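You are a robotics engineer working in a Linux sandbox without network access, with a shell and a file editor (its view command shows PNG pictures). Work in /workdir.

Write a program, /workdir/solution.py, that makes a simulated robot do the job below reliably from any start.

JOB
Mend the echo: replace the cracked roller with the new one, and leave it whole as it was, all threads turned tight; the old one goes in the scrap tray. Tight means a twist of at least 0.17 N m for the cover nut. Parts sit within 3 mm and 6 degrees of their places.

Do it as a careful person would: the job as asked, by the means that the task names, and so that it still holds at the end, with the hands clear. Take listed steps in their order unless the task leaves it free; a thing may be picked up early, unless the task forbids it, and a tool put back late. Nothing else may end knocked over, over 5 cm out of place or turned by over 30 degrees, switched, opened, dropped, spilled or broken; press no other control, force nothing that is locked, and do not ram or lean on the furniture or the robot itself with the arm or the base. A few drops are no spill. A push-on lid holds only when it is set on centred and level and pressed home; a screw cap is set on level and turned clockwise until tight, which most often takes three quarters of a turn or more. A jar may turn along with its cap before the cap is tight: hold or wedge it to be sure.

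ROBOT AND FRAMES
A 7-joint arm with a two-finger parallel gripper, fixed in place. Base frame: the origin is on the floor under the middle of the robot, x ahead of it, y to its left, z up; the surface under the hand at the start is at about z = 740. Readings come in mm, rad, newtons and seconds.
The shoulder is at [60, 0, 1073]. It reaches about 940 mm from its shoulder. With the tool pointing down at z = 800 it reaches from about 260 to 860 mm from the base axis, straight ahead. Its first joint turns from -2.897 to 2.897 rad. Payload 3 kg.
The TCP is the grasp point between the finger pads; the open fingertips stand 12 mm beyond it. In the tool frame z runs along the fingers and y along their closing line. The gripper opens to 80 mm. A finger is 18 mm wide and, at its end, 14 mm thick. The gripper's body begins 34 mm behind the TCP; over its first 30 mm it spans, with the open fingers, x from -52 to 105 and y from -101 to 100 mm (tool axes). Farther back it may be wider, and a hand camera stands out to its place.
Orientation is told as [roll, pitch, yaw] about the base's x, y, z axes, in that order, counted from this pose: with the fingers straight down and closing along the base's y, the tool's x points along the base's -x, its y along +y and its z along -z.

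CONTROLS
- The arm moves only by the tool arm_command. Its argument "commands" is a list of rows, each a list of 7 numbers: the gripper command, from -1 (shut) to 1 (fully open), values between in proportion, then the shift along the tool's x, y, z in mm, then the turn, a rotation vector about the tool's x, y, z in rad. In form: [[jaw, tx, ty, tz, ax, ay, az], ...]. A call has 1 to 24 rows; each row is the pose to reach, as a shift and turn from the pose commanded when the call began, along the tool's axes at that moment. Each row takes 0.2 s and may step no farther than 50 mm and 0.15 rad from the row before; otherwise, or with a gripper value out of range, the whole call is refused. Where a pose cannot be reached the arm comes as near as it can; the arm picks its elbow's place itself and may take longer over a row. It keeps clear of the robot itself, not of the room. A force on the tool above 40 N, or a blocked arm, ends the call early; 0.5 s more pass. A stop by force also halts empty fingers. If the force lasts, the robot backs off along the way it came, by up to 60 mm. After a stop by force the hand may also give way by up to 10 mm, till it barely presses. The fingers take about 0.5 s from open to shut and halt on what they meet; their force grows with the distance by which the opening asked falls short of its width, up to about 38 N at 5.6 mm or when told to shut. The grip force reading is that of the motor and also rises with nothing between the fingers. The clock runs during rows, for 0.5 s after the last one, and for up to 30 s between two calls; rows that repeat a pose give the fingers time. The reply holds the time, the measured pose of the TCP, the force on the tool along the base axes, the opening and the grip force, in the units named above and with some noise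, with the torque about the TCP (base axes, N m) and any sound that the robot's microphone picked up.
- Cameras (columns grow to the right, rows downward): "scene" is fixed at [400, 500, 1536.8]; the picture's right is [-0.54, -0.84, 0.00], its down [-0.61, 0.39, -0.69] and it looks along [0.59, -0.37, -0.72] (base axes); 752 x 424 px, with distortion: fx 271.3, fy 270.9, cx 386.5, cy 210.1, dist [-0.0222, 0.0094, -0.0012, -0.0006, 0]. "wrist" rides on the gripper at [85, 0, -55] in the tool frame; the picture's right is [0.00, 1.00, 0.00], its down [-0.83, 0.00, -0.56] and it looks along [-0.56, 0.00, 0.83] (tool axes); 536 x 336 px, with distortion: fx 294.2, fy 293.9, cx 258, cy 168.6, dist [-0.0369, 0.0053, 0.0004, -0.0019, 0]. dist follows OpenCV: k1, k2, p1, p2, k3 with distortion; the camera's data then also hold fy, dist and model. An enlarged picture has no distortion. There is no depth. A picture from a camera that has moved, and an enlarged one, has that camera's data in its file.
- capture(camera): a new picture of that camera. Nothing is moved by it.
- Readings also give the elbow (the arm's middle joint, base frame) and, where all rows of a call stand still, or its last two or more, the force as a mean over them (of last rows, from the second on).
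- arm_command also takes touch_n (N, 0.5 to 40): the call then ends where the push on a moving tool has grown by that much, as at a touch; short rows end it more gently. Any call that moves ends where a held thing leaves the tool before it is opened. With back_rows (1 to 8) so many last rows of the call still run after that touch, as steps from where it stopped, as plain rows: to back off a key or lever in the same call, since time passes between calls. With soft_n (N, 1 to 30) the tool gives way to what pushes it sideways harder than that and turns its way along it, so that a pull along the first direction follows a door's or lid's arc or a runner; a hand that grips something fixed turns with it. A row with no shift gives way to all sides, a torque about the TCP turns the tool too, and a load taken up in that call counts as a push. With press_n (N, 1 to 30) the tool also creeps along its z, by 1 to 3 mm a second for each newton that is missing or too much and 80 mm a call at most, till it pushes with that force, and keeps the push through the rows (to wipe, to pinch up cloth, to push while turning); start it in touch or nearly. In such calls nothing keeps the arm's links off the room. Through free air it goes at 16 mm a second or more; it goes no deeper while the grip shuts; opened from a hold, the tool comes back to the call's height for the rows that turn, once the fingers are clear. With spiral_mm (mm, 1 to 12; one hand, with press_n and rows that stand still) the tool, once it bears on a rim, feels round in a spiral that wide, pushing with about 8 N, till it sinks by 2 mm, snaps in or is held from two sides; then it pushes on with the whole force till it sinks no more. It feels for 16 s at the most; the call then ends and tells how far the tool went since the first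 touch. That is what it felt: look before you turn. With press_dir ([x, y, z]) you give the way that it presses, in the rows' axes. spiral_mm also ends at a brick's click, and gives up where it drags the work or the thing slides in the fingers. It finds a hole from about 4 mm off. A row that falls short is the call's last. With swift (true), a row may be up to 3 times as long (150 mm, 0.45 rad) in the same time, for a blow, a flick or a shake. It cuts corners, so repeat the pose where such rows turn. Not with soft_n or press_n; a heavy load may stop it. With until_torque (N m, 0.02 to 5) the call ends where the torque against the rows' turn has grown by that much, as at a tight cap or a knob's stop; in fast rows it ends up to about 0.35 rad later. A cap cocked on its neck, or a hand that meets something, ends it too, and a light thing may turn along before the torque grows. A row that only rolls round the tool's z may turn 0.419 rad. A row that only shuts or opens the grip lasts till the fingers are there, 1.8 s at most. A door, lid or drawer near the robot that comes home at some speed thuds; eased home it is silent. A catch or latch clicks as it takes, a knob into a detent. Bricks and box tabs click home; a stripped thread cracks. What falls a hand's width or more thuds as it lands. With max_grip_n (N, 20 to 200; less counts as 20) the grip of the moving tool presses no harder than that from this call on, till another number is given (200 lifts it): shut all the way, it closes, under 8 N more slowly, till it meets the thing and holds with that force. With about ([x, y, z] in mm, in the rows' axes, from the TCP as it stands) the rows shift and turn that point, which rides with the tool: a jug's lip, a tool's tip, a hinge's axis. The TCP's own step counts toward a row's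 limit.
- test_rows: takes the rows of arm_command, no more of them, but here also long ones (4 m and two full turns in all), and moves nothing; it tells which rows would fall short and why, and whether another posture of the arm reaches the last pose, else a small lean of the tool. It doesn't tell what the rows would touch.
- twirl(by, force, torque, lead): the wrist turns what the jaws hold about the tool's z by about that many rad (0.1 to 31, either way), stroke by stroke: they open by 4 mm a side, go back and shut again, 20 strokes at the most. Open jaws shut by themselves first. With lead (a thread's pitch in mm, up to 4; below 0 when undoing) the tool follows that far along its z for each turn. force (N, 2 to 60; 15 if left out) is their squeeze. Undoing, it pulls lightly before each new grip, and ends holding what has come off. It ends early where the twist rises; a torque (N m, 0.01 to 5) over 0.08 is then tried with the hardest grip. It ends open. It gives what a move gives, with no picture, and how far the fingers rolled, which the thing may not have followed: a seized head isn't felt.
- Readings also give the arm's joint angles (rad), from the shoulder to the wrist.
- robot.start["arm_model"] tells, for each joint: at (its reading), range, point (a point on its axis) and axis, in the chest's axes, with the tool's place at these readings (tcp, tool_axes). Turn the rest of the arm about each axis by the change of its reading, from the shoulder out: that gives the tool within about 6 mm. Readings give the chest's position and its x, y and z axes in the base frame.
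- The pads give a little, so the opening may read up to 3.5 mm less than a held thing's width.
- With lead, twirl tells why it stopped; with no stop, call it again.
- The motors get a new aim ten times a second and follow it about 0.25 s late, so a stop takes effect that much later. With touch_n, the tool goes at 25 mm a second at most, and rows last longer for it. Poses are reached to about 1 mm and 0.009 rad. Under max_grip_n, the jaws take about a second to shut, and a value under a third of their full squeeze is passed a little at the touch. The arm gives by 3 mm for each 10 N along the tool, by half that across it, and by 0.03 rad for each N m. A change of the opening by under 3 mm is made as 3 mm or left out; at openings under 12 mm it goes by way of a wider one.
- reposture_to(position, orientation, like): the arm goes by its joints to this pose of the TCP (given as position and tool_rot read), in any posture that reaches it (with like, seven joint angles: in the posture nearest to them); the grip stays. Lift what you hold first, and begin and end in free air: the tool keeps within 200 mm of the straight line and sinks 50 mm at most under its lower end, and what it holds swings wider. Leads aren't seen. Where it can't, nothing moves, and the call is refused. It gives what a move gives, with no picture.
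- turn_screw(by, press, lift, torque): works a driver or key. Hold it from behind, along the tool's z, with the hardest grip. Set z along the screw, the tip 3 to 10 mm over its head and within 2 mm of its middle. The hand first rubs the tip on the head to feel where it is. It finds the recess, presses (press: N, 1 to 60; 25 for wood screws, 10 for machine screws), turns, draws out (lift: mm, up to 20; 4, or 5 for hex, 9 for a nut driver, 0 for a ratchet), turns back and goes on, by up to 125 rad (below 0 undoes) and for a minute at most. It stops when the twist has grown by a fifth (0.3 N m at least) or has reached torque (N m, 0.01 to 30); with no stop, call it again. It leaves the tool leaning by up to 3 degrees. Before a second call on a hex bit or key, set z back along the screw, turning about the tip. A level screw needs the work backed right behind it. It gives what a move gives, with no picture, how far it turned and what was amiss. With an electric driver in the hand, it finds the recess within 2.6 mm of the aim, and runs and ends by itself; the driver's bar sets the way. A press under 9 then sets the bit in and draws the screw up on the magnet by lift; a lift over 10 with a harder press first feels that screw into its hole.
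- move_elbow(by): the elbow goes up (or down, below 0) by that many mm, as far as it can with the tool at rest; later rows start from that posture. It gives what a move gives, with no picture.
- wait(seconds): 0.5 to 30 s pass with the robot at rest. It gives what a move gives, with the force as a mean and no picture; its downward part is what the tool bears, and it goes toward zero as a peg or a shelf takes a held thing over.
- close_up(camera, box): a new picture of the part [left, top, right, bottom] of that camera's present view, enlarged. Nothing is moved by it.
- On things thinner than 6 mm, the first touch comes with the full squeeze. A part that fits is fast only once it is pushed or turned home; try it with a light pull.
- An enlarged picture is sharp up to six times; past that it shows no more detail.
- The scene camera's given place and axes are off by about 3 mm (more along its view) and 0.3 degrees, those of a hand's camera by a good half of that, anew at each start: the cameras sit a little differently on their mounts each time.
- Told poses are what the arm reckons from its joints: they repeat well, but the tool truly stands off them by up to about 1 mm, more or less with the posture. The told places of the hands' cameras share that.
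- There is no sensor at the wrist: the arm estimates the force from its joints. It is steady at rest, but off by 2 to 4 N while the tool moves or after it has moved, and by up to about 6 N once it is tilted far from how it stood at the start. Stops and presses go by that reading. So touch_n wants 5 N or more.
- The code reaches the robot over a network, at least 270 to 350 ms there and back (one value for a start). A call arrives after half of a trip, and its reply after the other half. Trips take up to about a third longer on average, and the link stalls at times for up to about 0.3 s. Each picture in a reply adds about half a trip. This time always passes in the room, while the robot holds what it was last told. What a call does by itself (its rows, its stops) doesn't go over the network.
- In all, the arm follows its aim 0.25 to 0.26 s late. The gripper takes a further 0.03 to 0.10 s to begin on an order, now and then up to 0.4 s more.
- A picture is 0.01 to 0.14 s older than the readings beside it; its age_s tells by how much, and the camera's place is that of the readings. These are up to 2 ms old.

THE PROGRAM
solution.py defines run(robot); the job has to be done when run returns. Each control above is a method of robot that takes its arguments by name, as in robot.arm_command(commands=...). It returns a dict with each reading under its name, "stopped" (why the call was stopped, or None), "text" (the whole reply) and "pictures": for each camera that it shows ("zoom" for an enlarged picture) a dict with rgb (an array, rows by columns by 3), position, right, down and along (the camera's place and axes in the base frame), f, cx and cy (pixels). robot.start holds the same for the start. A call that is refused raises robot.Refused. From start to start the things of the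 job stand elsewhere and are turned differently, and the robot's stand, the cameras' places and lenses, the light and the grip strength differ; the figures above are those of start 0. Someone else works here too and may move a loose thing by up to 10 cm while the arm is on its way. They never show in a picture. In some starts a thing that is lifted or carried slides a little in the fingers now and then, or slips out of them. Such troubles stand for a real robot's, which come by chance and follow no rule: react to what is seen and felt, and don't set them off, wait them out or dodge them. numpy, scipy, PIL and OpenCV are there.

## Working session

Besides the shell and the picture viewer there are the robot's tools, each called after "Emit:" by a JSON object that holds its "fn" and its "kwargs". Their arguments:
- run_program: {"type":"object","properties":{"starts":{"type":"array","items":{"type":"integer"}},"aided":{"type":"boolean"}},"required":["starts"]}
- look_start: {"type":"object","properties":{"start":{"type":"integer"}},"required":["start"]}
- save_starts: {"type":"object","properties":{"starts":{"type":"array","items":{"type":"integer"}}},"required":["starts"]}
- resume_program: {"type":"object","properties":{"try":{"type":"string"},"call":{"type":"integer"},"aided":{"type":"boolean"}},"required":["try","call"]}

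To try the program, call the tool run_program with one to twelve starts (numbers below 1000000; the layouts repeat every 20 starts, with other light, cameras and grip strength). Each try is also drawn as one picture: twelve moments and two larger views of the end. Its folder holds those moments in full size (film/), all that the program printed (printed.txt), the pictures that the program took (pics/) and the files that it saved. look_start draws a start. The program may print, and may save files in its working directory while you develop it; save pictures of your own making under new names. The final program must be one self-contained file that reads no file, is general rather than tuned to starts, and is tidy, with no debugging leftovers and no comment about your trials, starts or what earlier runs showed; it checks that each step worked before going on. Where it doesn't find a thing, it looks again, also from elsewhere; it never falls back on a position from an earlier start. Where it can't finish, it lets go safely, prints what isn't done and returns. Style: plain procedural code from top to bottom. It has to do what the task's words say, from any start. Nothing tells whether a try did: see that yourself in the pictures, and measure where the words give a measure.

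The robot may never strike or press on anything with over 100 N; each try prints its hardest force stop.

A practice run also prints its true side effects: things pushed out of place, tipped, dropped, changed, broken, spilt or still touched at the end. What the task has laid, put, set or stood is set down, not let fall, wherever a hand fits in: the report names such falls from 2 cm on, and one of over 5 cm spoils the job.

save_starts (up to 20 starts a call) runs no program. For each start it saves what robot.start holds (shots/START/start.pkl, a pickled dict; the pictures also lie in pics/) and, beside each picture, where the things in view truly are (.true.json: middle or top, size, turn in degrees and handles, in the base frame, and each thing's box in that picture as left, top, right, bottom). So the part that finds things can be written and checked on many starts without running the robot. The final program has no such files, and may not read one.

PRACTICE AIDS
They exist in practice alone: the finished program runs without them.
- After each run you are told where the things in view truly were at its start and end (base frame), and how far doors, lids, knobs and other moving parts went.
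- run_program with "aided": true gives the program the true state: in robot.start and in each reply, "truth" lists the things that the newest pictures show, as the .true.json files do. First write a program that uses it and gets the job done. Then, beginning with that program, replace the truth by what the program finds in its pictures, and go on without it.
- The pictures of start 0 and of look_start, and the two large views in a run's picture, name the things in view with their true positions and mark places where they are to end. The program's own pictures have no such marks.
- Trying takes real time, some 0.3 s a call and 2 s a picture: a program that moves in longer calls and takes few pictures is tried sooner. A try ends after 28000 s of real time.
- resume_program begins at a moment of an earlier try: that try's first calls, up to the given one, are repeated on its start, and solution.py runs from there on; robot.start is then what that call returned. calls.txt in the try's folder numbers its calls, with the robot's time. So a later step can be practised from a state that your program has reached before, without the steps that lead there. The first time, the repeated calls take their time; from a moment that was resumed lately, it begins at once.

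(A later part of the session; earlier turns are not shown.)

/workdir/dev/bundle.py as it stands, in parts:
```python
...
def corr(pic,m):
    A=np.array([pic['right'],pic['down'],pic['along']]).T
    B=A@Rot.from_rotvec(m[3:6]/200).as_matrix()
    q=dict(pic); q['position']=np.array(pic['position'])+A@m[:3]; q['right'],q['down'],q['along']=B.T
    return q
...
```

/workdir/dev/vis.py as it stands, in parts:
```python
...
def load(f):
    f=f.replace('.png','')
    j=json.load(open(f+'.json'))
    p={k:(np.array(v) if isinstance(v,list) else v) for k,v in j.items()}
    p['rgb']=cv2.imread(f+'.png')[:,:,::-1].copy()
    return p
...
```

View /workdir/pics/a.png

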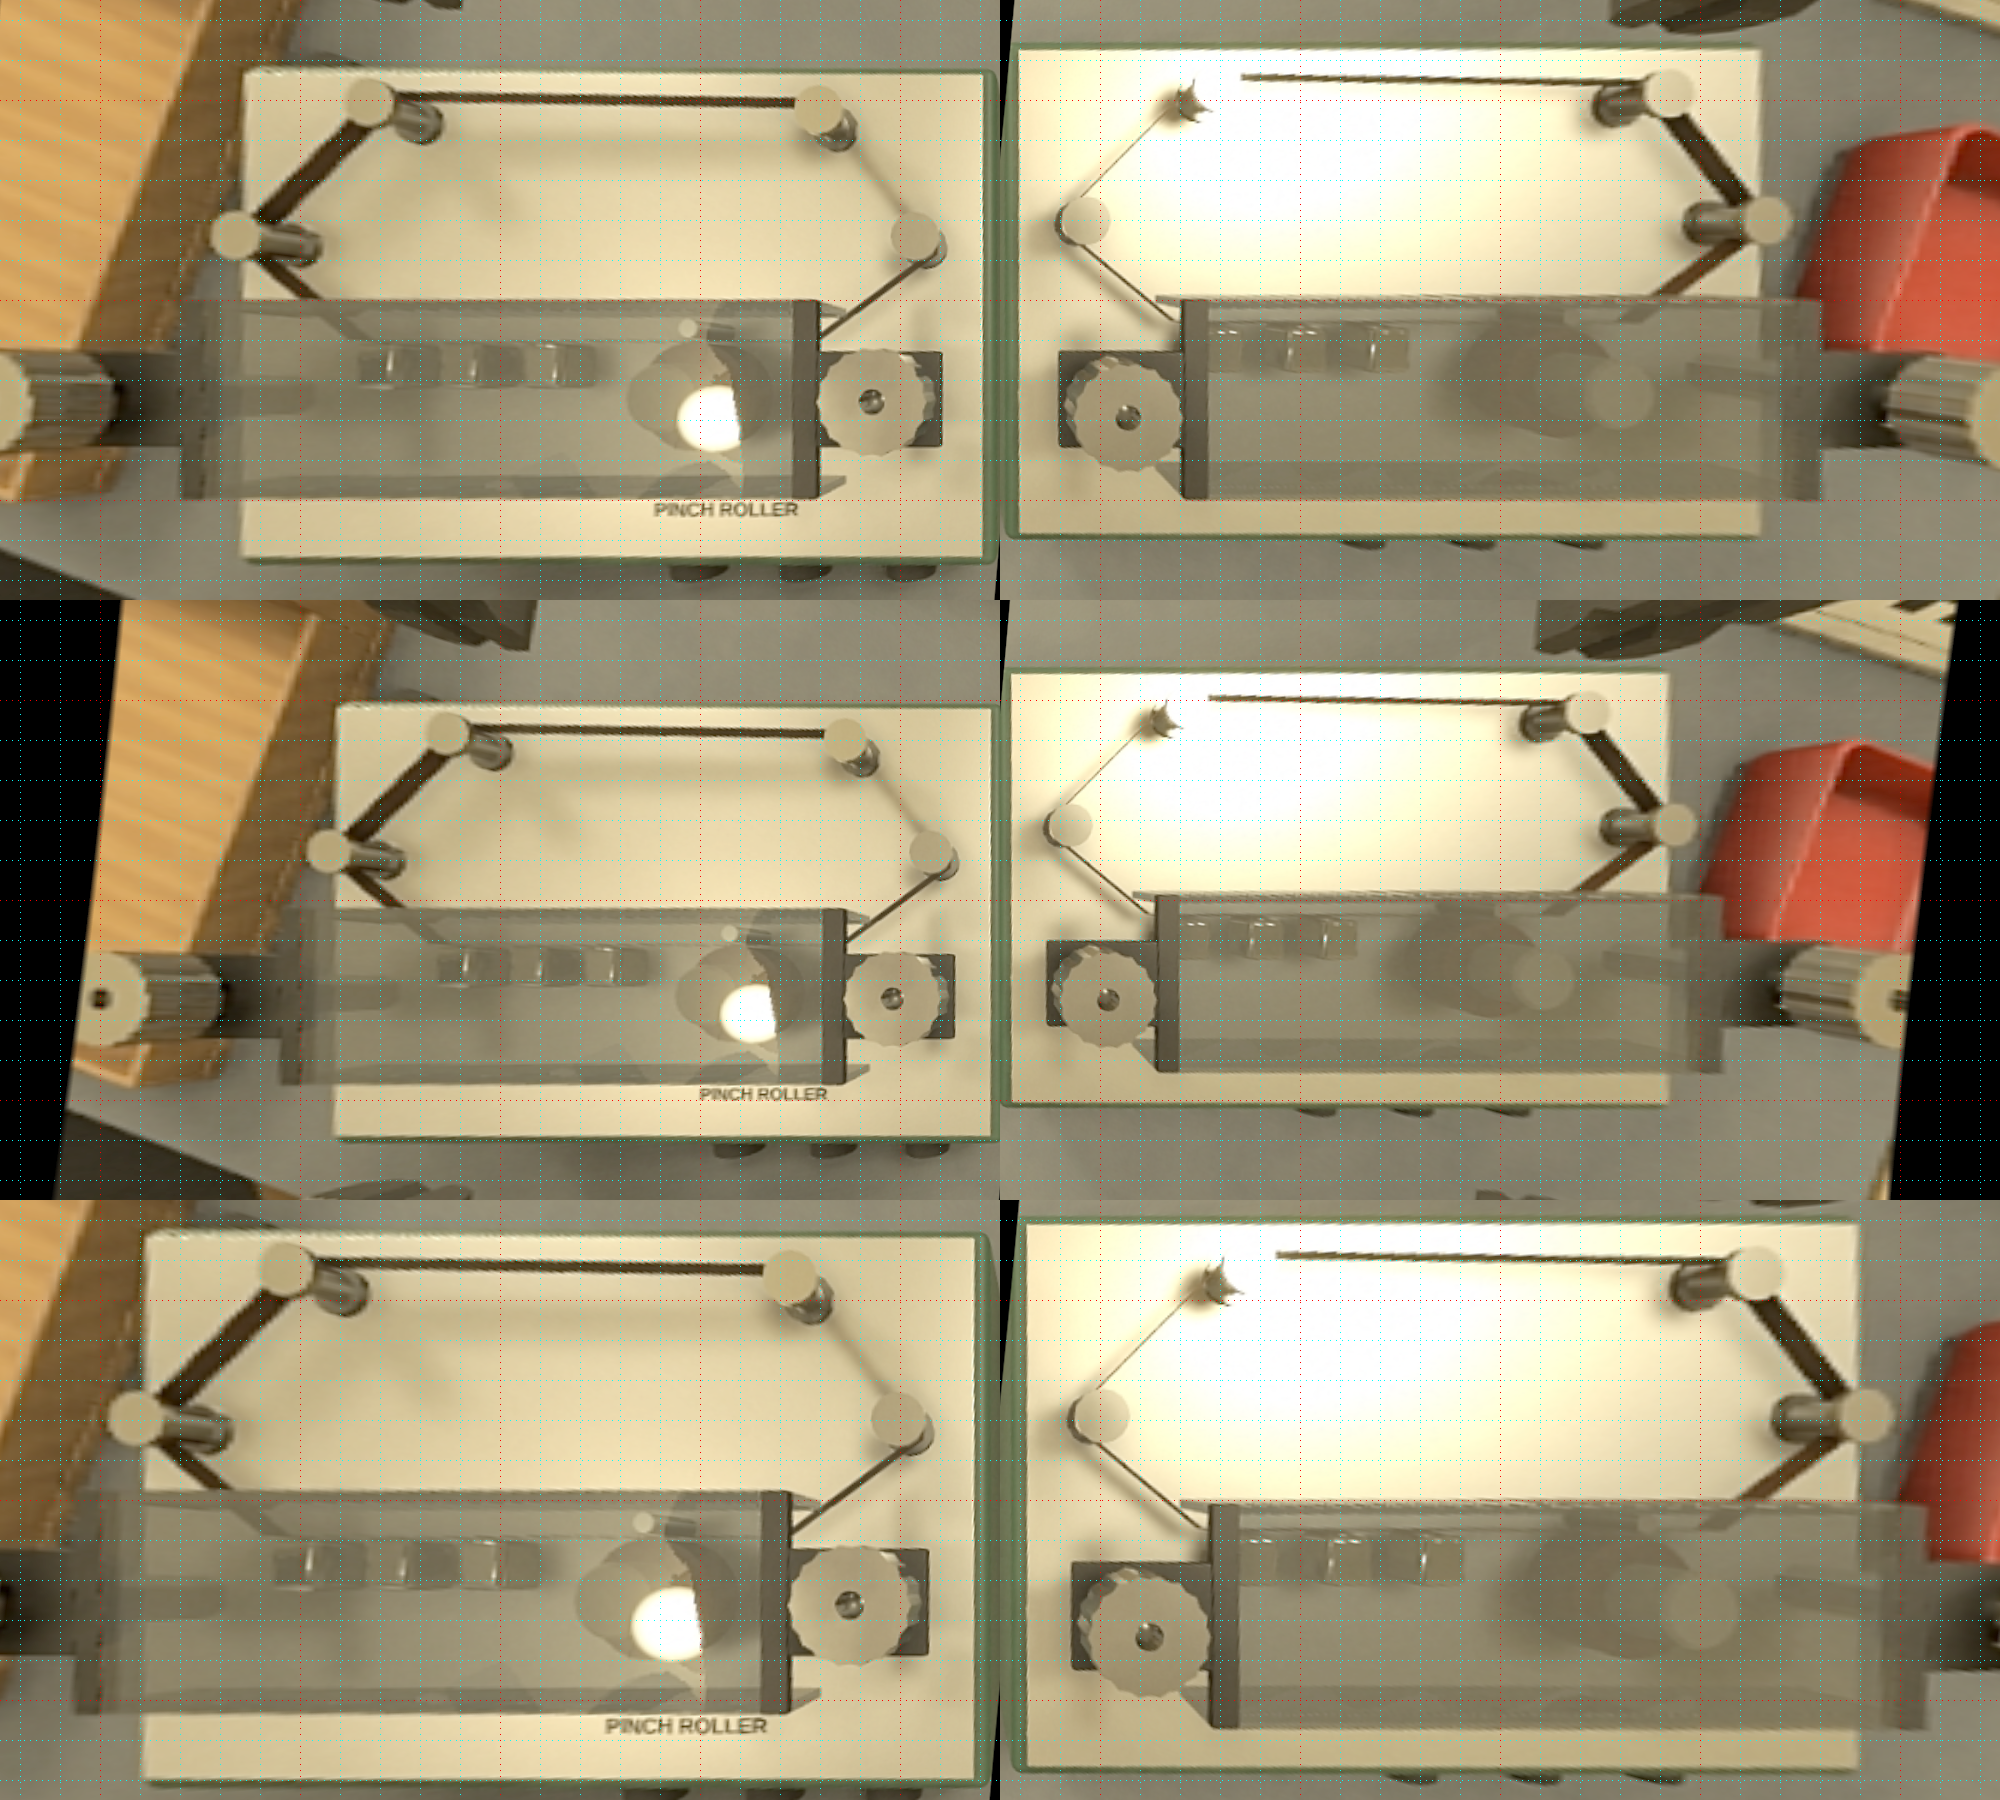

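```bash
cd /workdir; cat runs/009_start8/pics/108_zoom.json; echo; ls runs/009_start8/pics | sed -n 1,8p; cat runs/009_start8/pics/107_wrist.json; mkdir -p src; cat > src/a_head.py <<'E'
"""Replace the tape echo's cracked pinch roller.

The nuts, the head cover and the roller's cap come off and are parked on the table, the cracked
roller goes into the scrap tray, and the echo is put together again around the new roller.
Lengths are in mm and angles in rad. Places on the echo are told in its own frame: the origin is the
middle of the deck, x runs along the cover and y towards the rear.
"""
from types import SimpleNamespace

import cv2
import numpy as np
from scipy.ndimage import gaussian_filter1d, map_coordinates
from scipy.spatial.transform import Rotation

UP = np.array([0.0, 0.0, 1.0])
FINGERS_DOWN = np.diag([-1.0, 1.0, -1.0])
SHOULDER = np.array([60.0, 0.0])

TABLE_Z = 740.0
DECK_Z = 802.0
DECK_HALF = (116.0, 76.0)
STUDS = (np.array([-98.0, -25.0]), np.array([98.0, -25.0]))
SPINDLE = np.array([36.0, -25.0])
COVER_MIDDLE = np.array([0.0, -25.0])
CELL = 4.0
MAP_HALF = 1000.0

# rings: (radius, side) of the edges on the top face; side 1 is brighter inside, -1 darker, 0 either.
# seat: height of the top face when fitted. tip: height of the pin that the part goes over.
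NUT = SimpleNamespace(name='cover nut', radius=11.6, height=15.0, rings=((11.6, 0), (2.7, -1)),
                      width=23.0, seat=851.0, tip=847.0)
CAP = SimpleNamespace(name='roller cap', radius=9.0, height=12.0, rings=((8.5, 0),),
                      width=17.0, seat=831.0, tip=827.0)
ROLLER = SimpleNamespace(name='roller', radius=15.5, height=14.0, rings=((15.5, -1), (8.0, 1), (4.0, -1)),
                         width=30.4, seat=818.0, tip=827.0)
COVER = SimpleNamespace(name='head cover', radius=25.0, height=20.0, width=49.5, seat=836.0, tip=850.0)

S = SimpleNamespace()


class Unfinished(Exception):
    """The job cannot go on."""


# ---------------------------------------------------------------- geometry

def wrap(angle):
    return (angle + np.pi) % (2 * np.pi) - np.pi


def heading(angle):
    return np.array([np.cos(angle), np.sin(angle), 0.0])


def unit(vectors):
    return vectors / np.maximum(np.linalg.norm(vectors, axis=-1, keepdims=True), 1e-9)


def turn_z(angle):
    return Rotation.from_euler('z', angle).as_matrix()


def tool_axes(yaw, pitch=0.0):
    return Rotation.from_euler('xyz', [0.0, pitch, yaw]).as_matrix() @ FINGERS_DOWN


def azimuth(point):
    return np.arctan2(point[1] - SHOULDER[1], point[0] - SHOULDER[0])


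def reach_of(points):
    return np.linalg.norm(np.asarray(points)[..., :2] - SHOULDER, axis=-1)


def at_height(points, z):
    points = np.asarray(points, float)[..., :2]
    return np.concatenate([points, np.full(points.shape[:-1] + (1,), z)], -1)


def on_echo(place, z):
    return at_height(place, z) @ turn_z(S.echo[2]).T + at_height(S.echo, 0.0)


def in_echo_frame(points):
    return (points - at_height(S.echo, 0.0)) @ turn_z(S.echo[2])


def square_grid(middle, half, step, z):
    line = np.arange(-half, half + step / 2, step)
    return at_height(np.stack(np.meshgrid(middle[0] + line, middle[1] + line), -1), z)


E
cat > src/b_vision.py <<'E'
# ---------------------------------------------------------------- pictures and edges

def view_of(picture, on_hand=True):
    """A picture with its camera as told, and the pose of the hand that carries it."""
    return SimpleNamespace(
        rgb=picture['rgb'], grey=picture['rgb'].astype(np.float32) @ np.float32([0.5, 0.4, 0.1]),
        told_eye=np.array(picture['position'], float),
        told_axes=np.array([picture['right'], picture['down'], picture['along']], float).T,
        focal=np.array([picture['f'], picture.get('fy', picture['f'])]),
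        centre=np.array([picture['cx'], picture['cy']]), dist=picture.get('dist', np.zeros(5)),
        on_hand=on_hand, position=S.position, axes=S.axes, opening=S.opening)


def eye_of(view):
    return view.told_eye + view.axes @ S.mount[:3] * view.on_hand


def project(view, points):
    """Pixels of points in the base frame, with the hand camera's mounting error taken out."""
    axes = Rotation.from_rotvec(view.axes @ S.mount[3:] * view.on_hand).as_matrix() @ view.told_axes
    local = (points - eye_of(view)) @ axes
    depth = np.maximum(local[..., 2], 1.0)
    x, y = np.clip(local[..., 0] / depth, -2, 2), np.clip(local[..., 1] / depth, -2, 2)
    k1, k2, p1, p2, k3 = view.dist
    r2 = x * x + y * y
    scale = 1 + r2 * (k1 + r2 * (k2 + r2 * k3))
    bent = np.stack([x * scale + 2 * p1 * x * y + p2 * (r2 + 2 * x * x),
                     y * scale + 2 * p2 * x * y + p1 * (r2 + 2 * y * y)], -1)
    return np.where(local[..., 2:] > 1, bent * view.focal + view.centre, -1e4)


def shown(view, points, pixels, margin=2):
    """Which of the points are inside the picture and not behind a finger."""
    rows, columns = view.grey.shape
    inside = (pixels > margin).all(-1) & (pixels < np.array([columns, rows]) - 1 - margin).all(-1)
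    if not view.on_hand:
        return inside
    eye = (eye_of(view) - view.position) @ view.axes
    ray = (points - eye_of(view)) @ view.axes
    share = -eye[0] / np.minimum(ray[..., 0], -1e-6)
    hit = eye + share[..., None] * ray
    return inside & ~((share < 0.9) & (hit[..., 2] < 22) & (abs(hit[..., 1]) > view.opening / 2 - 6))


def sample(image, pixels):
    """Image values at an array (rows, columns, 2) of pixel places."""
    return cv2.remap(image, pixels.astype(np.float32), None, cv2.INTER_LINEAR, borderMode=cv2.BORDER_REPLICATE)


def gradient(grey, blur):
    smooth = cv2.GaussianBlur(np.log(grey + 20), (0, 0), blur)
    return np.dstack([cv2.Sobel(smooth, cv2.CV_32F, 1, 0), cv2.Sobel(smooth, cv2.CV_32F, 0, 1)]) * blur / 8


def edge_pixels(view, points, tangents):
    """Pixels of an outline and the normals that point to its left, which is a top face's inside."""
    pixels = project(view, points)
    along = unit(project(view, points + 0.2 * tangents) - pixels)
    return pixels, np.stack([along[..., 1], -along[..., 0]], -1)


def edge_support(view, slopes, outline):
    """How well each of many outlines lies on the picture's edges, from 0 to 1."""
    points, tangents, sides, weights = outline
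    pixels, normals = edge_pixels(view, points, tangents)
    slope = sample(slopes, pixels)
    across = (slope * normals).sum(-1)
    along2 = (slope * slope).sum(-1) - across ** 2
    support = across ** 2 / (across ** 2 + 4 * along2 + 0.018 ** 2) * (across * sides >= 0)
    seen = weights * shown(view, points, pixels)
    return (support * seen).sum(-1) / np.maximum(seen.sum(-1), 0.8 * weights.sum(-1))


def find_edges(view, outline, reach):
    """The strongest edge within reach (pixels) of each point of an outline, and how many were sought."""
    points, tangents, sides, weights = outline
    pixels, normals = edge_pixels(view, points, tangents)
    index = np.flatnonzero(shown(view, points, pixels, reach + 2) & (weights > 0))
    pixels, normals, sides = pixels[index], normals[index], sides[index, None]
    steps = np.arange(-reach - 2, reach + 2.1, 0.25)
    lines = pixels[:, None] + steps[:, None] * normals[:, None]
    aside = normals[:, None, ::-1] * [1, -1]
    profile = sum(map_coordinates(view.grey, np.moveaxis(lines + k * aside, -1, 0)[::-1], order=1, mode='nearest')
                  for k in (-1, 0, 1)) / 3
    slope = 4 * gaussian_filter1d(profile, 3, axis=1, order=1)
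    slope = np.where(sides == 0, abs(slope), slope * sides)
    best = np.argmax(slope[:, 8:-8], axis=1) + 8
    before, peak, after = (slope[np.arange(len(index)), best + k] for k in (-1, 0, 1))
    offset = steps[best] + 0.125 * (before - after) / np.minimum(before - 2 * peak + after, -1e-6)
    good = (peak > 1 + 0.02 * profile.mean(1)) & (peak > before) & (peak > after)
    return index[good], (pixels + offset[:, None] * normals)[good], normals[good], len(index)


def fit_edges(views, outline_of, start, spread, reaches):
    """Fit the numbers of outline_of(numbers, view) to the edges in the views.

    spread is how far each number may be from its start. Returns the numbers, the share of the
    visible outline that was found on an edge, and how many points that is.
    """
    start, spread = np.array(start, float), np.array(spread, float)
    numbers = start.copy()
    for reach in reaches:
        edges = [find_edges(view, outline_of(numbers, view), reach) for view in views]

        def misfit(trial):
            return np.concatenate([((project(view, outline_of(trial, view)[0][index]) - pixels) * normals).sum(-1)
                                   for view, (index, pixels, normals, _) in zip(views, edges)])

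        for _ in range(5):
            errors = misfit(numbers)
            jacobian = np.array([misfit(numbers + 0.01 * step) - errors for step in np.diag(spread)]).T / 0.01
            trust = 1 / (1 + (errors / (0.2 * reach)) ** 2)
            normal = jacobian.T @ (jacobian * trust[:, None]) + np.eye(len(spread))
            numbers -= spread * np.linalg.solve(normal, jacobian.T @ (errors * trust) + (numbers - start) / spread)
    found = int((abs(misfit(numbers)) < 0.4 * reaches[-1]).sum())
    return numbers, found / max(1, sum(edge[3] for edge in edges)), found


def polyline(corners, step, side):
    """Points, tangents and sides along straight edges in the plane z = 0."""
    points, tangents = [], []
    for a, b in zip(at_height(corners[:-1], 0.0), at_height(corners[1:], 0.0)):
        count = max(1, round(np.linalg.norm(b - a) / step))
        points += [a + (b - a) * (i + 0.5) / count for i in range(count)]
        tangents += [unit(b - a)] * count
    return np.array(points), np.array(tangents), np.full(len(points), side)


# ---------------------------------------------------------------- the echo

DECK_EDGES = polyline(np.array([(-1, -1), (1, -1), (1, 1), (-1, 1), (-1, -1)]) * DECK_HALF, 4.0, 1)


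def deck_outline(pose, view=None):
    points, tangents, sides = DECK_EDGES
    axes = turn_z(pose[2]).T
    return points @ axes + at_height(pose, DECK_Z), tangents @ axes, sides, np.ones(len(sides))


def deck_candidates(views, count=4):
    """Poses at which a bright rectangle of the deck's size and height shows in the views."""
    grid = square_grid((0, 0), 900, 3.0, DECK_Z)
    field, seen = np.zeros(grid.shape[:2] + (2,), np.float32), np.zeros(grid.shape[:2], np.float32)
    for view in views:
        pixels = project(view, grid)
        visible = shown(view, grid, pixels, 5)
        slope = gradient(sample(cv2.GaussianBlur(view.grey, (0, 0), 0.7), pixels), 1.3)
        field += visible[..., None] * slope / (np.linalg.norm(slope, axis=-1, keepdims=True) + 0.08)
        seen += visible
    field /= np.sqrt(np.maximum(seen, 1))[..., None]
    best, best_yaw = np.zeros_like(seen), np.zeros_like(seen)
    for yaw in np.arange(0, np.pi, np.pi / 60):
        points, tangents = deck_outline((0, 0, yaw))[:2]
        kernel = np.zeros((97, 97, 2), np.float32)
        cells = np.round(points[:, :2] / 3).astype(int) + 48
        np.add.at(kernel, (cells[:, 1], cells[:, 0]), np.cross(UP, tangents)[:, :2])
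        score = sum(cv2.filter2D(field[..., k], -1, kernel[..., k]) for k in (0, 1))
        best_yaw[score > best] = yaw
        best = np.maximum(best, score)
    best[(reach_of(grid) < 250) | (reach_of(grid) > 850)] = 0
    poses = []
    for _ in range(count):
        cell = np.unravel_index(np.argmax(best), best.shape)
        poses.append(np.array([*grid[cell][:2], best_yaw[cell]]))
        best[np.linalg.norm(grid - grid[cell], axis=-1) < 50] = 0
    return poses


def find_deck(views):
    """The deck's pose, up to a half turn, and the share of its outline that the best view confirms."""
    results = []
    for pose in deck_candidates(views):
        for view in views:
            fitted, share, found = fit_edges([view], deck_outline, pose, (5, 5, 0.05), (7, 4, 3))
            results.append((min(share, found / len(DECK_EDGES[0]) / 0.8), fitted))
    share, pose = max(results, key=lambda result: result[0])
    return pose, share


def face_front(views, pose):
    """Turn a deck pose by half a turn if the dark cover lies on its rear half."""
    strip = np.stack(np.meshgrid(np.arange(-60, 61, 5.0), np.arange(-35, -19, 5.0)), -1)
    brightness = []
    for yaw in (pose[2], pose[2] + np.pi):
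        points = at_height(strip, COVER.seat) @ turn_z(yaw).T + at_height(pose, 0.0)
        values = [sample(view.grey, project(view, points))[shown(view, points, project(view, points))]
                  for view in views]
        brightness.append(np.median(np.concatenate(values)))
    return np.array([pose[0], pose[1], wrap(pose[2] + np.pi * (brightness[0] > brightness[1]))])


def calibrate(views):
    """Fit the echo's pose and the hand camera's mounting error to the deck as seen from all sides."""
    def outline_of(numbers, view):
        S.mount = numbers[3:]
        return deck_outline(numbers)

    numbers, share, _ = fit_edges(views, outline_of, [*S.echo, *S.mount],
                                  (5, 5, 0.05, 2, 2, 3, 0.005, 0.005, 0.005), (9, 6, 3, 2))
    S.echo, S.mount = numbers[:3], numbers[3:]
    return share


E
cat > dev/t1.py <<'E'
import sys,pickle,time,json,glob,numpy as np
exec(open('src/a_head.py').read()+open('src/b_vision.py').read())
np.set_printoptions(precision=2,suppress=True,linewidth=200)
def setpose(p,R,w=80): S.position=np.array(p);S.axes=R;S.opening=w
def true_echo(tr):
    t=[t for t in tr if t['name']=='tape echo'][0]
    y=np.radians(t['yaw']); return np.array([t['centre'][0]-5.5*np.sin(y),t['centre'][1]+5.5*np.cos(y),y])
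if __name__=='__main__':
  for s in range(20):
    d=pickle.load(open(f'shots/{s}/start.pkl','rb'))
    t=json.load(open(sorted(glob.glob(f'shots/{s}/pics/*scene.true.json'))[0])); t=t if isinstance(t,list) else t['things']
    S.mount=np.zeros(6); setpose(d['position'],tool_axes(0))
    t0=time.time()
    V=[view_of(d['pictures']['scene'],False),view_of(d['pictures']['wrist'])]
    e=true_echo(t)
    c=deck_candidates(V)
    pose,sh=find_deck(V)
    print(s,[int(np.linalg.norm(p[:2]-e[:2])) for p in c],pose[:2]-e[:2],round(np.degrees(wrap(2*(pose[2]-e[2]))/2),1),round(sh,2),round(time.time()-t0,1))
  for s in (20,22,23,24,26,27,29,30,32,35,37,39):
    d=pickle.load(open(f'runs/015_start{s}/data.pkl','rb')); e=true_echo(d['start']['truth'])
    S.mount=np.zeros(6); V=[]
    for l in d['log']:
        setpose(l['p'],l['R']); V.append(view_of(l['pic']))
    t0=time.time()
    pose,sh=find_deck(V[:3]); S.echo=face_front(V[:3],pose)
    print(s,(S.echo-e)*[1,1,57.3],round(sh,2),end=' ')
    sh=calibrate(V); print((S.echo-e)*[1,1,57.3],round(sh,2),S.mount*[1,1,1,57.3,57.3,57.3],round(time.time()-t0,1))
    print('   ',*[(fit_edges([v],deck_outline,S.echo,(3,3,.02),(5,3,2))[0]-S.echo)*[1,1,57.3] for v in V])
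E
python3 dev/t1.py
```

```text
{"position": [458.8, 259.7, 854.8], "right": [-0.3889, 0.9213, -0.0025], "down": [0.7596, 0.3222, 0.5648], "along": [0.5212, 0.2179, -0.8252], "f": 865.4, "cx": 271.7, "cy": 108.4, "age_s": 0.042}
098_zoom.json
098_zoom.png
106_wrist.json
106_wrist.png
107_wrist.json
107_wrist.png
108_zoom.json
108_zoom.png
{"position": [458.9, 259.7, 854.8], "right": [-0.3889, 0.9213, -0.0025], "down": [0.7596, 0.3222, 0.5648], "along": [0.5212, 0.2179, -0.8252], "f": 294.2, "cx": 258.0, "cy": 168.6, "fy": 293.9, "dist": [-0.0369, 0.0053, 0.0004, -0.0019, 0], "model": "radial", "age_s": 0.022}0 [1, 55, 70, 56] [0.62 0.56] 0.5 0.97 4.5
1 [8, 369, 220, 62] [11.6   4.65] -0.7 0.84 4.4
2 [6, 53, 209, 70] [-1.76 -0.48] 0.1 0.79 4.5
3 [1, 64, 52, 55] [ 5.45 -7.82] 0.3 0.92 4.4
4 [1, 429, 50, 262] [-0.32  3.72] -0.2 0.95 4.5
5 [10, 44, 330, 65] [-3.   -1.02] -0.6 0.91 4.3
6 [6, 62, 1153, 405] [-5.34  1.51] -0.1 0.94 4.5
7 [0, 61, 56, 56] [ 3.15 -0.9 ] 0.2 0.93 4.4
8 [8, 56, 107, 58] [-3.58  7.47] 0.5 0.83 4.4
9 [1, 62, 149, 52] [-4.13  0.83] 0.5 0.92 4.2
10 [2, 670, 708, 298] [-0.12  4.55] -0.1 0.83 4.4
11 [12, 52, 394, 1055] [ -6.22 -10.87] 0.1 0.84 4.4
12 [54, 2, 540, 91] [4.9  9.77] -0.7 0.71 4.6
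13 [1, 52, 55, 76] [ 0.05 -2.63] -0.2 1.0 4.5
14 [5, 64, 49, 266] [-4.28 -1.63] -0.5 1.0 4.4
15 [4, 67, 53, 293] [ 2.24 -7.44] -0.7 0.98 4.7
16 [3, 57, 61, 627] [-9.06 -1.  ] -0.1 0.94 4.6
17 [0, 51, 50, 345] [-0.37 -0.16] 0.1 0.97 4.8
18 [3, 55, 56, 70] [-1.44 -1.13] 0.2 0.97 4.7
19 [4, 57, 531, 67] [-2.63  4.8 ] -0.4 0.98 4.8
20 [-1.32 -2.85  0.28] 0.97 [-0.8  -0.81  0.63] 0.85 [-1.62 -0.32  0.13 -0.06 -0.05 -0.24] 2.7
    [-0.26  0.21 -0.13] [ 0.22 -0.15 -0.16] [-0.08 -0.08 -0.05] [ 0.13 -0.19  0.02] [-0.09 -0.02 -0.08] [-0.01  0.09  0.07] [-0.02  0.08 -0.  ] [ 0.03 -0.05  0.05]
22 [-2.96 -1.72 -0.22] 0.95 [-1.22  0.14 -0.13] 0.86 [ 1.25 -0.51 -2.73 -0.17 -0.18 -0.1 ] 2.6
    [-0.43 -0.39 -0.08] [-0.32 -0.16 -0.03] [-0.33  0.19 -0.05] [ 0.13  0.15 -0.01] [ 0.14 -0.08 -0.04] [-0.    0.07  0.02] [ 0.02 -0.06 -0.03] [-0.09  0.07  0.04]
23 [-0.03  0.81  0.66] 1.0 [-0.28  0.64  0.44] 0.87 [-0.68  0.24  0.25 -0.04 -0.02  0.29] 2.6
    [-0.11  0.24  0.04] [-0.04 -0.08  0.03] [ 0.09 -0.11 -0.07] [0.08 0.22 0.  ] [-0.02 -0.05  0.02] [0.13 0.   0.02] [-0.06 -0.01 -0.06] [-0.08 -0.03  0.01]
24 [-1.43 -2.46  0.17] 1.0 [-0.02  0.32  0.16] 0.88 [-3.14  1.48  2.68  0.14 -0.09 -0.02] 2.8
    [0.07 0.02 0.01] [-0.23 -0.13  0.03] [-0.02  0.09 -0.02] [0.13 0.22 0.04] [ 0.05 -0.01 -0.06] [ 0.01 -0.11  0.03] [-0.02 -0.   -0.1 ] [-0.06  0.07  0.04]
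26 [-1.44 -0.62 -0.27] 0.97 [-1.15 -0.89  0.04] 0.8 [ 1.53 -0.15  1.32  0.24 -0.2  -0.17] 2.6
    [-1.44  0.27  0.05] [-0.56 -0.51 -0.02] [ 0.45 -0.02 -0.  ] [-0.14  0.4  -0.02] [0.05 0.01 0.  ] [-0.05  0.09  0.01] [ 0.07 -0.04  0.01] [-0.04 -0.1   0.01]
27 [-1.4  -0.31  0.  ] 0.95 [-0.58  0.21  0.17] 0.87 [-1.62  0.22  0.96 -0.05 -0.02 -0.1 ] 2.6
    [ 0.09 -0.19 -0.04] [-0.02 -0.05 -0.01] [-0.1   0.01 -0.05] [-0.09  0.1   0.02] [ 0.08 -0.06  0.05] [-0.03 -0.02  0.02] [-0.05 -0.08 -0.08] [-0.13  0.24  0.02]
29 [0.19 1.16 0.65] 1.0 [-0.29  0.54  0.45] 0.87 [ 0.36 -0.67 -0.24 -0.15 -0.06  0.2 ] 2.6
    [ 0.47 -0.32 -0.04] [-0.27 -0.02  0.02] [ 0.17 -0.08 -0.03] [0.22 0.03 0.04] [ 0.    0.01 -0.05] [0.03 0.   0.04] [-0.02 -0.   -0.06] [-0.22  0.04  0.07]
30 [ 0.38  1.83 -0.33] 0.85 [-0.55  0.24  0.05] 0.87 [ 3.33 -0.49 -2.8  -0.08 -0.02 -0.16] 2.5
    [-0.14 -0.05  0.02] [ 0.01 -0.16 -0.  ] [-0.09  0.03 -0.  ] [-0.21  0.11  0.01] [ 0.11  0.03 -0.05] [-0.29  0.05  0.04] [ 0.06 -0.02 -0.02] [0.05 0.11 0.03]
32 [ 5.48 -3.36  0.06] 0.89 [-0.14  0.12  0.12] 0.82 [ 0.18 -0.    0.58 -0.55  0.17 -0.47] 2.6
    [-0.09  0.02 -0.13] [ 0.31 -0.32 -0.16] [ 0.47 -0.03 -0.1 ] [-0.07  0.06  0.04] [ 0.01  0.05 -0.01] [-0.05  0.02  0.06] [ 0.08 -0.04 -0.03] [-0.19  0.06  0.08]
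35 [ 0.9  -2.08 -0.28] 0.93 [-0.22 -0.09 -0.04] 0.87 [-1.69 -0.6   2.24 -0.2   0.07 -0.26] 2.6
    [ 0.39 -0.25 -0.07] [ 0.16 -0.09 -0.04] [ 0.12 -0.07 -0.05] [-0.04 -0.18  0.04] [ 0.05  0.03 -0.04] [-0.24  0.15  0.06] [ 0.05 -0.01  0.01] [-0.06  0.07  0.02]
37 [-0.55 -0.07  0.24] 0.7 [0.63 0.48 0.14] 0.86 [-2.41 -0.22  4.04 -0.21 -0.17  0.06] 2.6
    [-0.05  0.04 -0.13] [ 0.34 -0.08 -0.11] [ 0.16  0.11 -0.05] [-0.08 -0.15  0.04] [ 0.12 -0.    0.06] [0.05 0.09 0.03] [-0.17  0.04 -0.14] [-0.26 -0.09  0.06]
39 [-4.04 -1.66 -0.42] 0.78 [ 0.05  0.02 -0.29] 0.8 [-0.5  -0.06 -0.82  0.04 -0.37 -0.01] 2.5
    [0.32 0.45 0.05] [-0.14 -0.17  0.01] [-0.14  0.24 -0.03] [ 0.12 -0.1   0.01] [ 0.04 -0.08 -0.05] [-0.04  0.09 -0.01] [-0.09  0.02 -0.03] [-0.    0.04  0.03]
```

```bash
cd /workdir; cat > dev/t2.py <<'E'
exec(open('dev/t1.py').read().split("if __name__")[0])
s=26
d=pickle.load(open(f'runs/015_start{s}/data.pkl','rb')); e=true_echo(d['start']['truth'])
S.mount=np.zeros(6); V=[]
for l in d['log']:
    setpose(l['p'],l['R']); V.append(view_of(l['pic']))
S.echo=e.copy()
for i in range(3):
    sh=calibrate(V); print((S.echo-e)*[1,1,57.3],round(sh,2),S.mount*[1,1,1,57.3,57.3,57.3])
L=[]
for v in V:
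    o=deck_outline(S.echo); i,px,n,_=find_edges(v,o,3); r=((project(v,o[0][i])-px)*n).sum(1)
    im=cv2.resize(v.rgb,None,fx=1.2,fy=1.2)
    for p,nn,rr in zip(px,n,r): cv2.line(im,tuple((p*1.2).astype(int)),tuple((p*1.2+nn*rr*20).astype(int)),(255,0,0),1)
    L.append(im)
sys.path.insert(0,'dev'); from vis import grid
cv2.imwrite('pics/a.png',grid(L,3)[:,:,::-1])
for l in d['log']: print(l['pic']['age_s'], l['p'], [t for t in l['truth'] if t['name']=='tape echo'][0]['centre'])
print(l['pic']['f'],l['pic']['dist'])
E
python3 dev/t2.py
```

```text
[-1.15 -0.89  0.04] 0.8 [ 1.53 -0.15  1.32  0.24 -0.2  -0.17]
[-1.14 -0.89  0.04] 0.8 [ 1.55 -0.11  1.33  0.25 -0.2  -0.17]
[-1.14 -0.89  0.04] 0.8 [ 1.55 -0.11  1.33  0.25 -0.2  -0.17]
0.042 [ 530.7  137.6 1070.1] [536.0, 388.0, 794.0]
0.033 [ 439.8  309.8 1070.3] [536.0, 388.0, 794.0]
0.035 [ 289.   433.1 1069.9] [536.0, 388.0, 794.0]
0.053 [535.7 338.1 979.6] [536.0, 388.0, 794.0]
0.024 [586.6 382.5 910.2] [536.0, 388.0, 794.0]
0.025 [532.5 348.7 909.8] [536.0, 388.0, 794.0]
0.027 [486.7 393.9 909.6] [536.0, 388.0, 794.0]
0.028 [536.2 357.5 900. ] [536.0, 388.0, 794.0]
294.2 [-0.04  0.01  0.   -0.    0.  ]
```

View /workdir/pics/a.png

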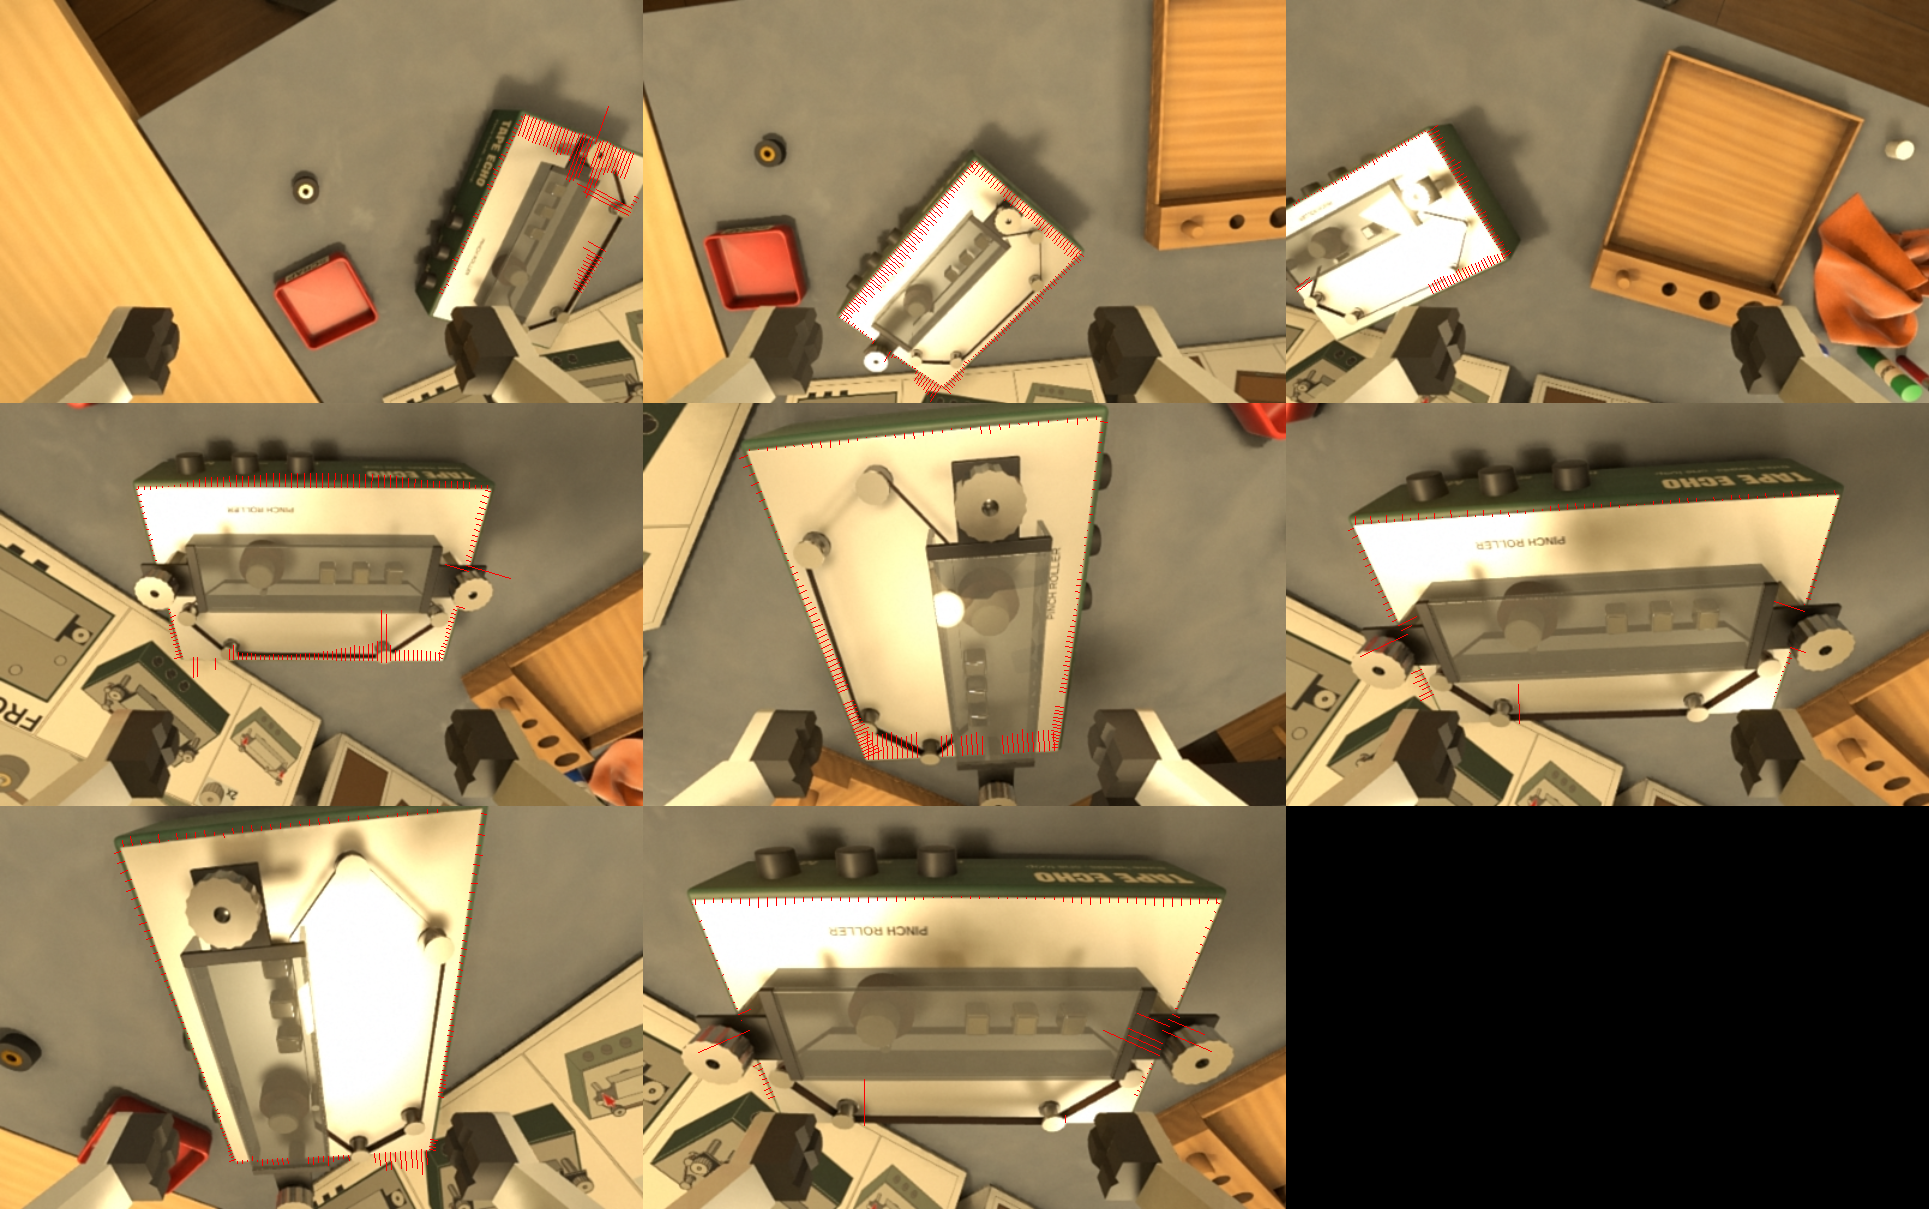

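```bash
cd /workdir; cat > dev/t2.py <<'E'
exec(open('dev/t1.py').read().split("if __name__")[0])
np.set_printoptions(precision=3)
for s in (20,22,23,24,26,27,29,30,32,35,37,39):
  d=pickle.load(open(f'runs/015_start{s}/data.pkl','rb')); e=true_echo(d['start']['truth'])
  S.mount=np.zeros(6); V=[]
  for l in d['log']:
    setpose(l['p'],l['R']); V.append(view_of(l['pic']))
  pic=l['pic']; f0=V[0].focal.copy(); c0=V[0].centre.copy(); d0=np.array(V[0].dist)
  print(s,f0,c0,d0)
  for sp in ([1e-6]*5,[.02,1e-6,1e-6,1e-6,1e-6],[.02,.01,5,5,.02]):
    def outline_of(n,v):
        S.mount=n[3:9]; v.focal=f0*(1+n[9]+np.array([0,n[10]])); v.centre=c0+n[11:13]; v.dist=d0+[n[13],0,0,0,0]
        return deck_outline(n)
    n,sh,_=fit_edges(V,outline_of,[*e]+[0]*11,[5,5,.05,2,2,3,.005,.005,.005]+sp,(9,6,3,2))
    R=[]
    for v in V:
        o=outline_of(n,v); i,px,nn,_=find_edges(v,o,2); R.append(((project(v,o[0][i])-px)*nn).sum(1))
    print('   ',(n[:3]-e)*[1,1,57.3],n[3:9]*[1,1,1,57.3,57.3,57.3],n[9:],np.median(abs(np.concatenate(R))).round(3))
E
python3 dev/t2.py
```

```text
20 [294.2 293.9] [258.  168.6] [-0.037  0.005  0.    -0.002  0.   ]
    [-0.796 -0.805  0.627] [-1.623 -0.323  0.128 -0.063 -0.052 -0.244] [ 0.  0. -0. -0.  0.] 0.167
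    [-0.798 -0.804  0.608] [-1.271 -0.417 -0.323 -0.092 -0.072 -0.236] [ 0.003 -0.    -0.    -0.     0.   ] 0.164
    [-0.773 -0.82   0.607] [-1.382 -0.423 -0.225  0.004  0.038 -0.182] [ 0.002 -0.    -0.658 -0.553  0.002] 0.154
22 [294.2 293.9] [258.  168.6] [-0.037  0.005  0.    -0.002  0.   ]
    [-1.217  0.139 -0.13 ] [ 1.247 -0.512 -2.735 -0.17  -0.183 -0.098] [ 0.  0. -0. -0.  0.] 0.206
    [-1.227  0.151 -0.134] [ 1.453 -0.536 -3.044 -0.179 -0.189 -0.098] [ 0.002  0.    -0.    -0.     0.   ] 0.189
    [-1.168  0.138 -0.165] [ 1.251 -0.542 -2.277 -0.049  0.148 -0.002] [-0.002  0.002 -0.993 -2.119  0.002] 0.157
23 [294.2 293.9] [258.  168.6] [-0.037  0.005  0.    -0.002  0.   ]
    [-0.279  0.645  0.436] [-0.676  0.243  0.252 -0.042 -0.016  0.289] [ 0. -0. -0.  0.  0.] 0.136
    [-0.272  0.643  0.426] [-0.601  0.272  0.097 -0.041 -0.013  0.299] [ 0.001 -0.    -0.     0.     0.   ] 0.14
    [-0.29   0.643  0.432] [-0.61   0.208  0.034 -0.01  -0.021  0.32 ] [ 0.    -0.    -0.317  0.101  0.002] 0.144
24 [294.2 293.9] [258.  168.6] [-0.037  0.005  0.    -0.002  0.   ]
    [-0.025  0.319  0.164] [-3.142  1.483  2.677  0.144 -0.093 -0.019] [ 0. -0. -0.  0.  0.] 0.134
    [-0.019  0.319  0.159] [-3.062  1.46   2.527  0.137 -0.093 -0.017] [ 0.001 -0.    -0.     0.     0.   ] 0.133
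    [-0.03   0.324  0.177] [-3.134  1.323  2.546  0.178 -0.077 -0.001] [ 0.    -0.    -0.447 -0.012  0.001] 0.13
26 [294.2 293.9] [258.  168.6] [-0.037  0.005  0.    -0.002  0.   ]
    [-1.148 -0.891  0.038] [ 1.533 -0.149  1.318  0.239 -0.198 -0.168] [ 0. -0. -0. -0.  0.] 0.25
    [-1.181 -0.882 -0.081] [ 2.251 -0.164  0.569  0.16  -0.274 -0.058] [ 0.005 -0.    -0.    -0.     0.   ] 0.234
    [-1.163 -0.852 -0.088] [ 1.942 -0.25   0.644  0.252 -0.09  -0.   ] [ 0.004 -0.002 -0.806 -0.825  0.002] 0.218
27 [294.2 293.9] [258.  168.6] [-0.037  0.005  0.    -0.002  0.   ]
    [-0.582  0.213  0.168] [-1.616  0.221  0.965 -0.051 -0.024 -0.103] [ 0.  0. -0. -0. -0.] 0.146
    [-0.583  0.226  0.174] [-1.512  0.162  0.699 -0.062 -0.013 -0.113] [ 0.001  0.    -0.    -0.    -0.   ] 0.14
    [-0.529  0.222  0.168] [-1.529  0.163  0.803  0.074  0.064 -0.04 ] [ 0.002  0.    -0.888 -0.492 -0.002] 0.137
29 [294.2 293.9] [258.  168.6] [-0.037  0.005  0.    -0.002  0.   ]
    [-0.291  0.543  0.447] [ 0.361 -0.67  -0.241 -0.154 -0.056  0.198] [ 0.  0. -0.  0.  0.] 0.143
    [-0.287  0.544  0.433] [ 0.463 -0.649 -0.433 -0.156 -0.055  0.211] [ 0.001 -0.    -0.     0.     0.   ] 0.143
    [-0.3    0.526  0.489] [ 0.38  -0.948 -0.479 -0.054 -0.111  0.227] [ 0.001 -0.    -0.998  0.483  0.001] 0.134
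30 [294.2 293.9] [258.  168.6] [-0.037  0.005  0.    -0.002  0.   ]
    [-0.554  0.238  0.048] [ 3.33  -0.489 -2.799 -0.076 -0.02  -0.159] [-0.  0. -0. -0. -0.] 0.143
    [-0.553  0.237  0.05 ] [ 3.31  -0.488 -2.751 -0.074 -0.022 -0.16 ] [-0.  0. -0. -0. -0.] 0.144
    [-0.488  0.26   0.046] [ 3.401 -0.54  -2.397  0.006  0.152 -0.122] [-0.001  0.002 -0.57  -1.239 -0.   ] 0.119
32 [294.2 293.9] [258.  168.6] [-0.037  0.005  0.    -0.002  0.   ]
    [-0.137  0.119  0.123] [ 0.178 -0.002  0.583 -0.551  0.174 -0.473] [ 0. -0. -0. -0.  0.] 0.149
    [-0.13   0.123  0.132] [ 0.406 -0.064  0.316 -0.56   0.156 -0.484] [ 0.002 -0.    -0.     0.     0.   ] 0.142
    [-0.131  0.092  0.091] [ 0.126 -0.177  0.358 -0.415  0.154 -0.346] [ 0.002 -0.002 -1.369  0.327 -0.002] 0.148
35 [294.2 293.9] [258.  168.6] [-0.037  0.005  0.    -0.002  0.   ]
    [-0.222 -0.087 -0.04 ] [-1.688 -0.596  2.245 -0.197  0.072 -0.257] [ 0. -0. -0. -0.  0.] 0.136
    [-0.214 -0.083 -0.056] [-1.447 -0.601  1.726 -0.207  0.086 -0.243] [ 0.003 -0.    -0.    -0.     0.   ] 0.126
    [-0.217 -0.089 -0.026] [-1.502 -0.785  1.752 -0.094  0.167 -0.205] [ 0.003 -0.001 -0.95  -0.395 -0.   ] 0.119
37 [294.2 293.9] [258.  168.6] [-0.037  0.005  0.    -0.002  0.   ]
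    [0.627 0.478 0.144] [-2.412 -0.222  4.039 -0.212 -0.172  0.059] [ 0.  0. -0.  0.  0.] 0.168
    [0.608 0.488 0.106] [-2.183 -0.259  3.334 -0.232 -0.136  0.081] [ 0.003  0.    -0.     0.     0.   ] 0.18
    [0.589 0.545 0.102] [-2.197 -0.53   3.36  -0.109 -0.204  0.156] [ 0.002  0.001 -1.222  0.36   0.001] 0.142
39 [294.2 293.9] [258.  168.6] [-0.037  0.005  0.    -0.002  0.   ]
    [ 0.055  0.02  -0.294] [-0.503 -0.06  -0.818  0.042 -0.374 -0.007] [ 0. -0. -0. -0.  0.] 0.147
    [ 0.055  0.022 -0.285] [-0.354 -0.107 -0.988  0.035 -0.385 -0.018] [ 0.001 -0.    -0.    -0.     0.   ] 0.145
    [ 0.062 -0.007 -0.323] [-0.678 -0.207 -0.619  0.124 -0.192  0.08 ] [-0.001 -0.001 -0.904 -0.916  0.   ] 0.118
```

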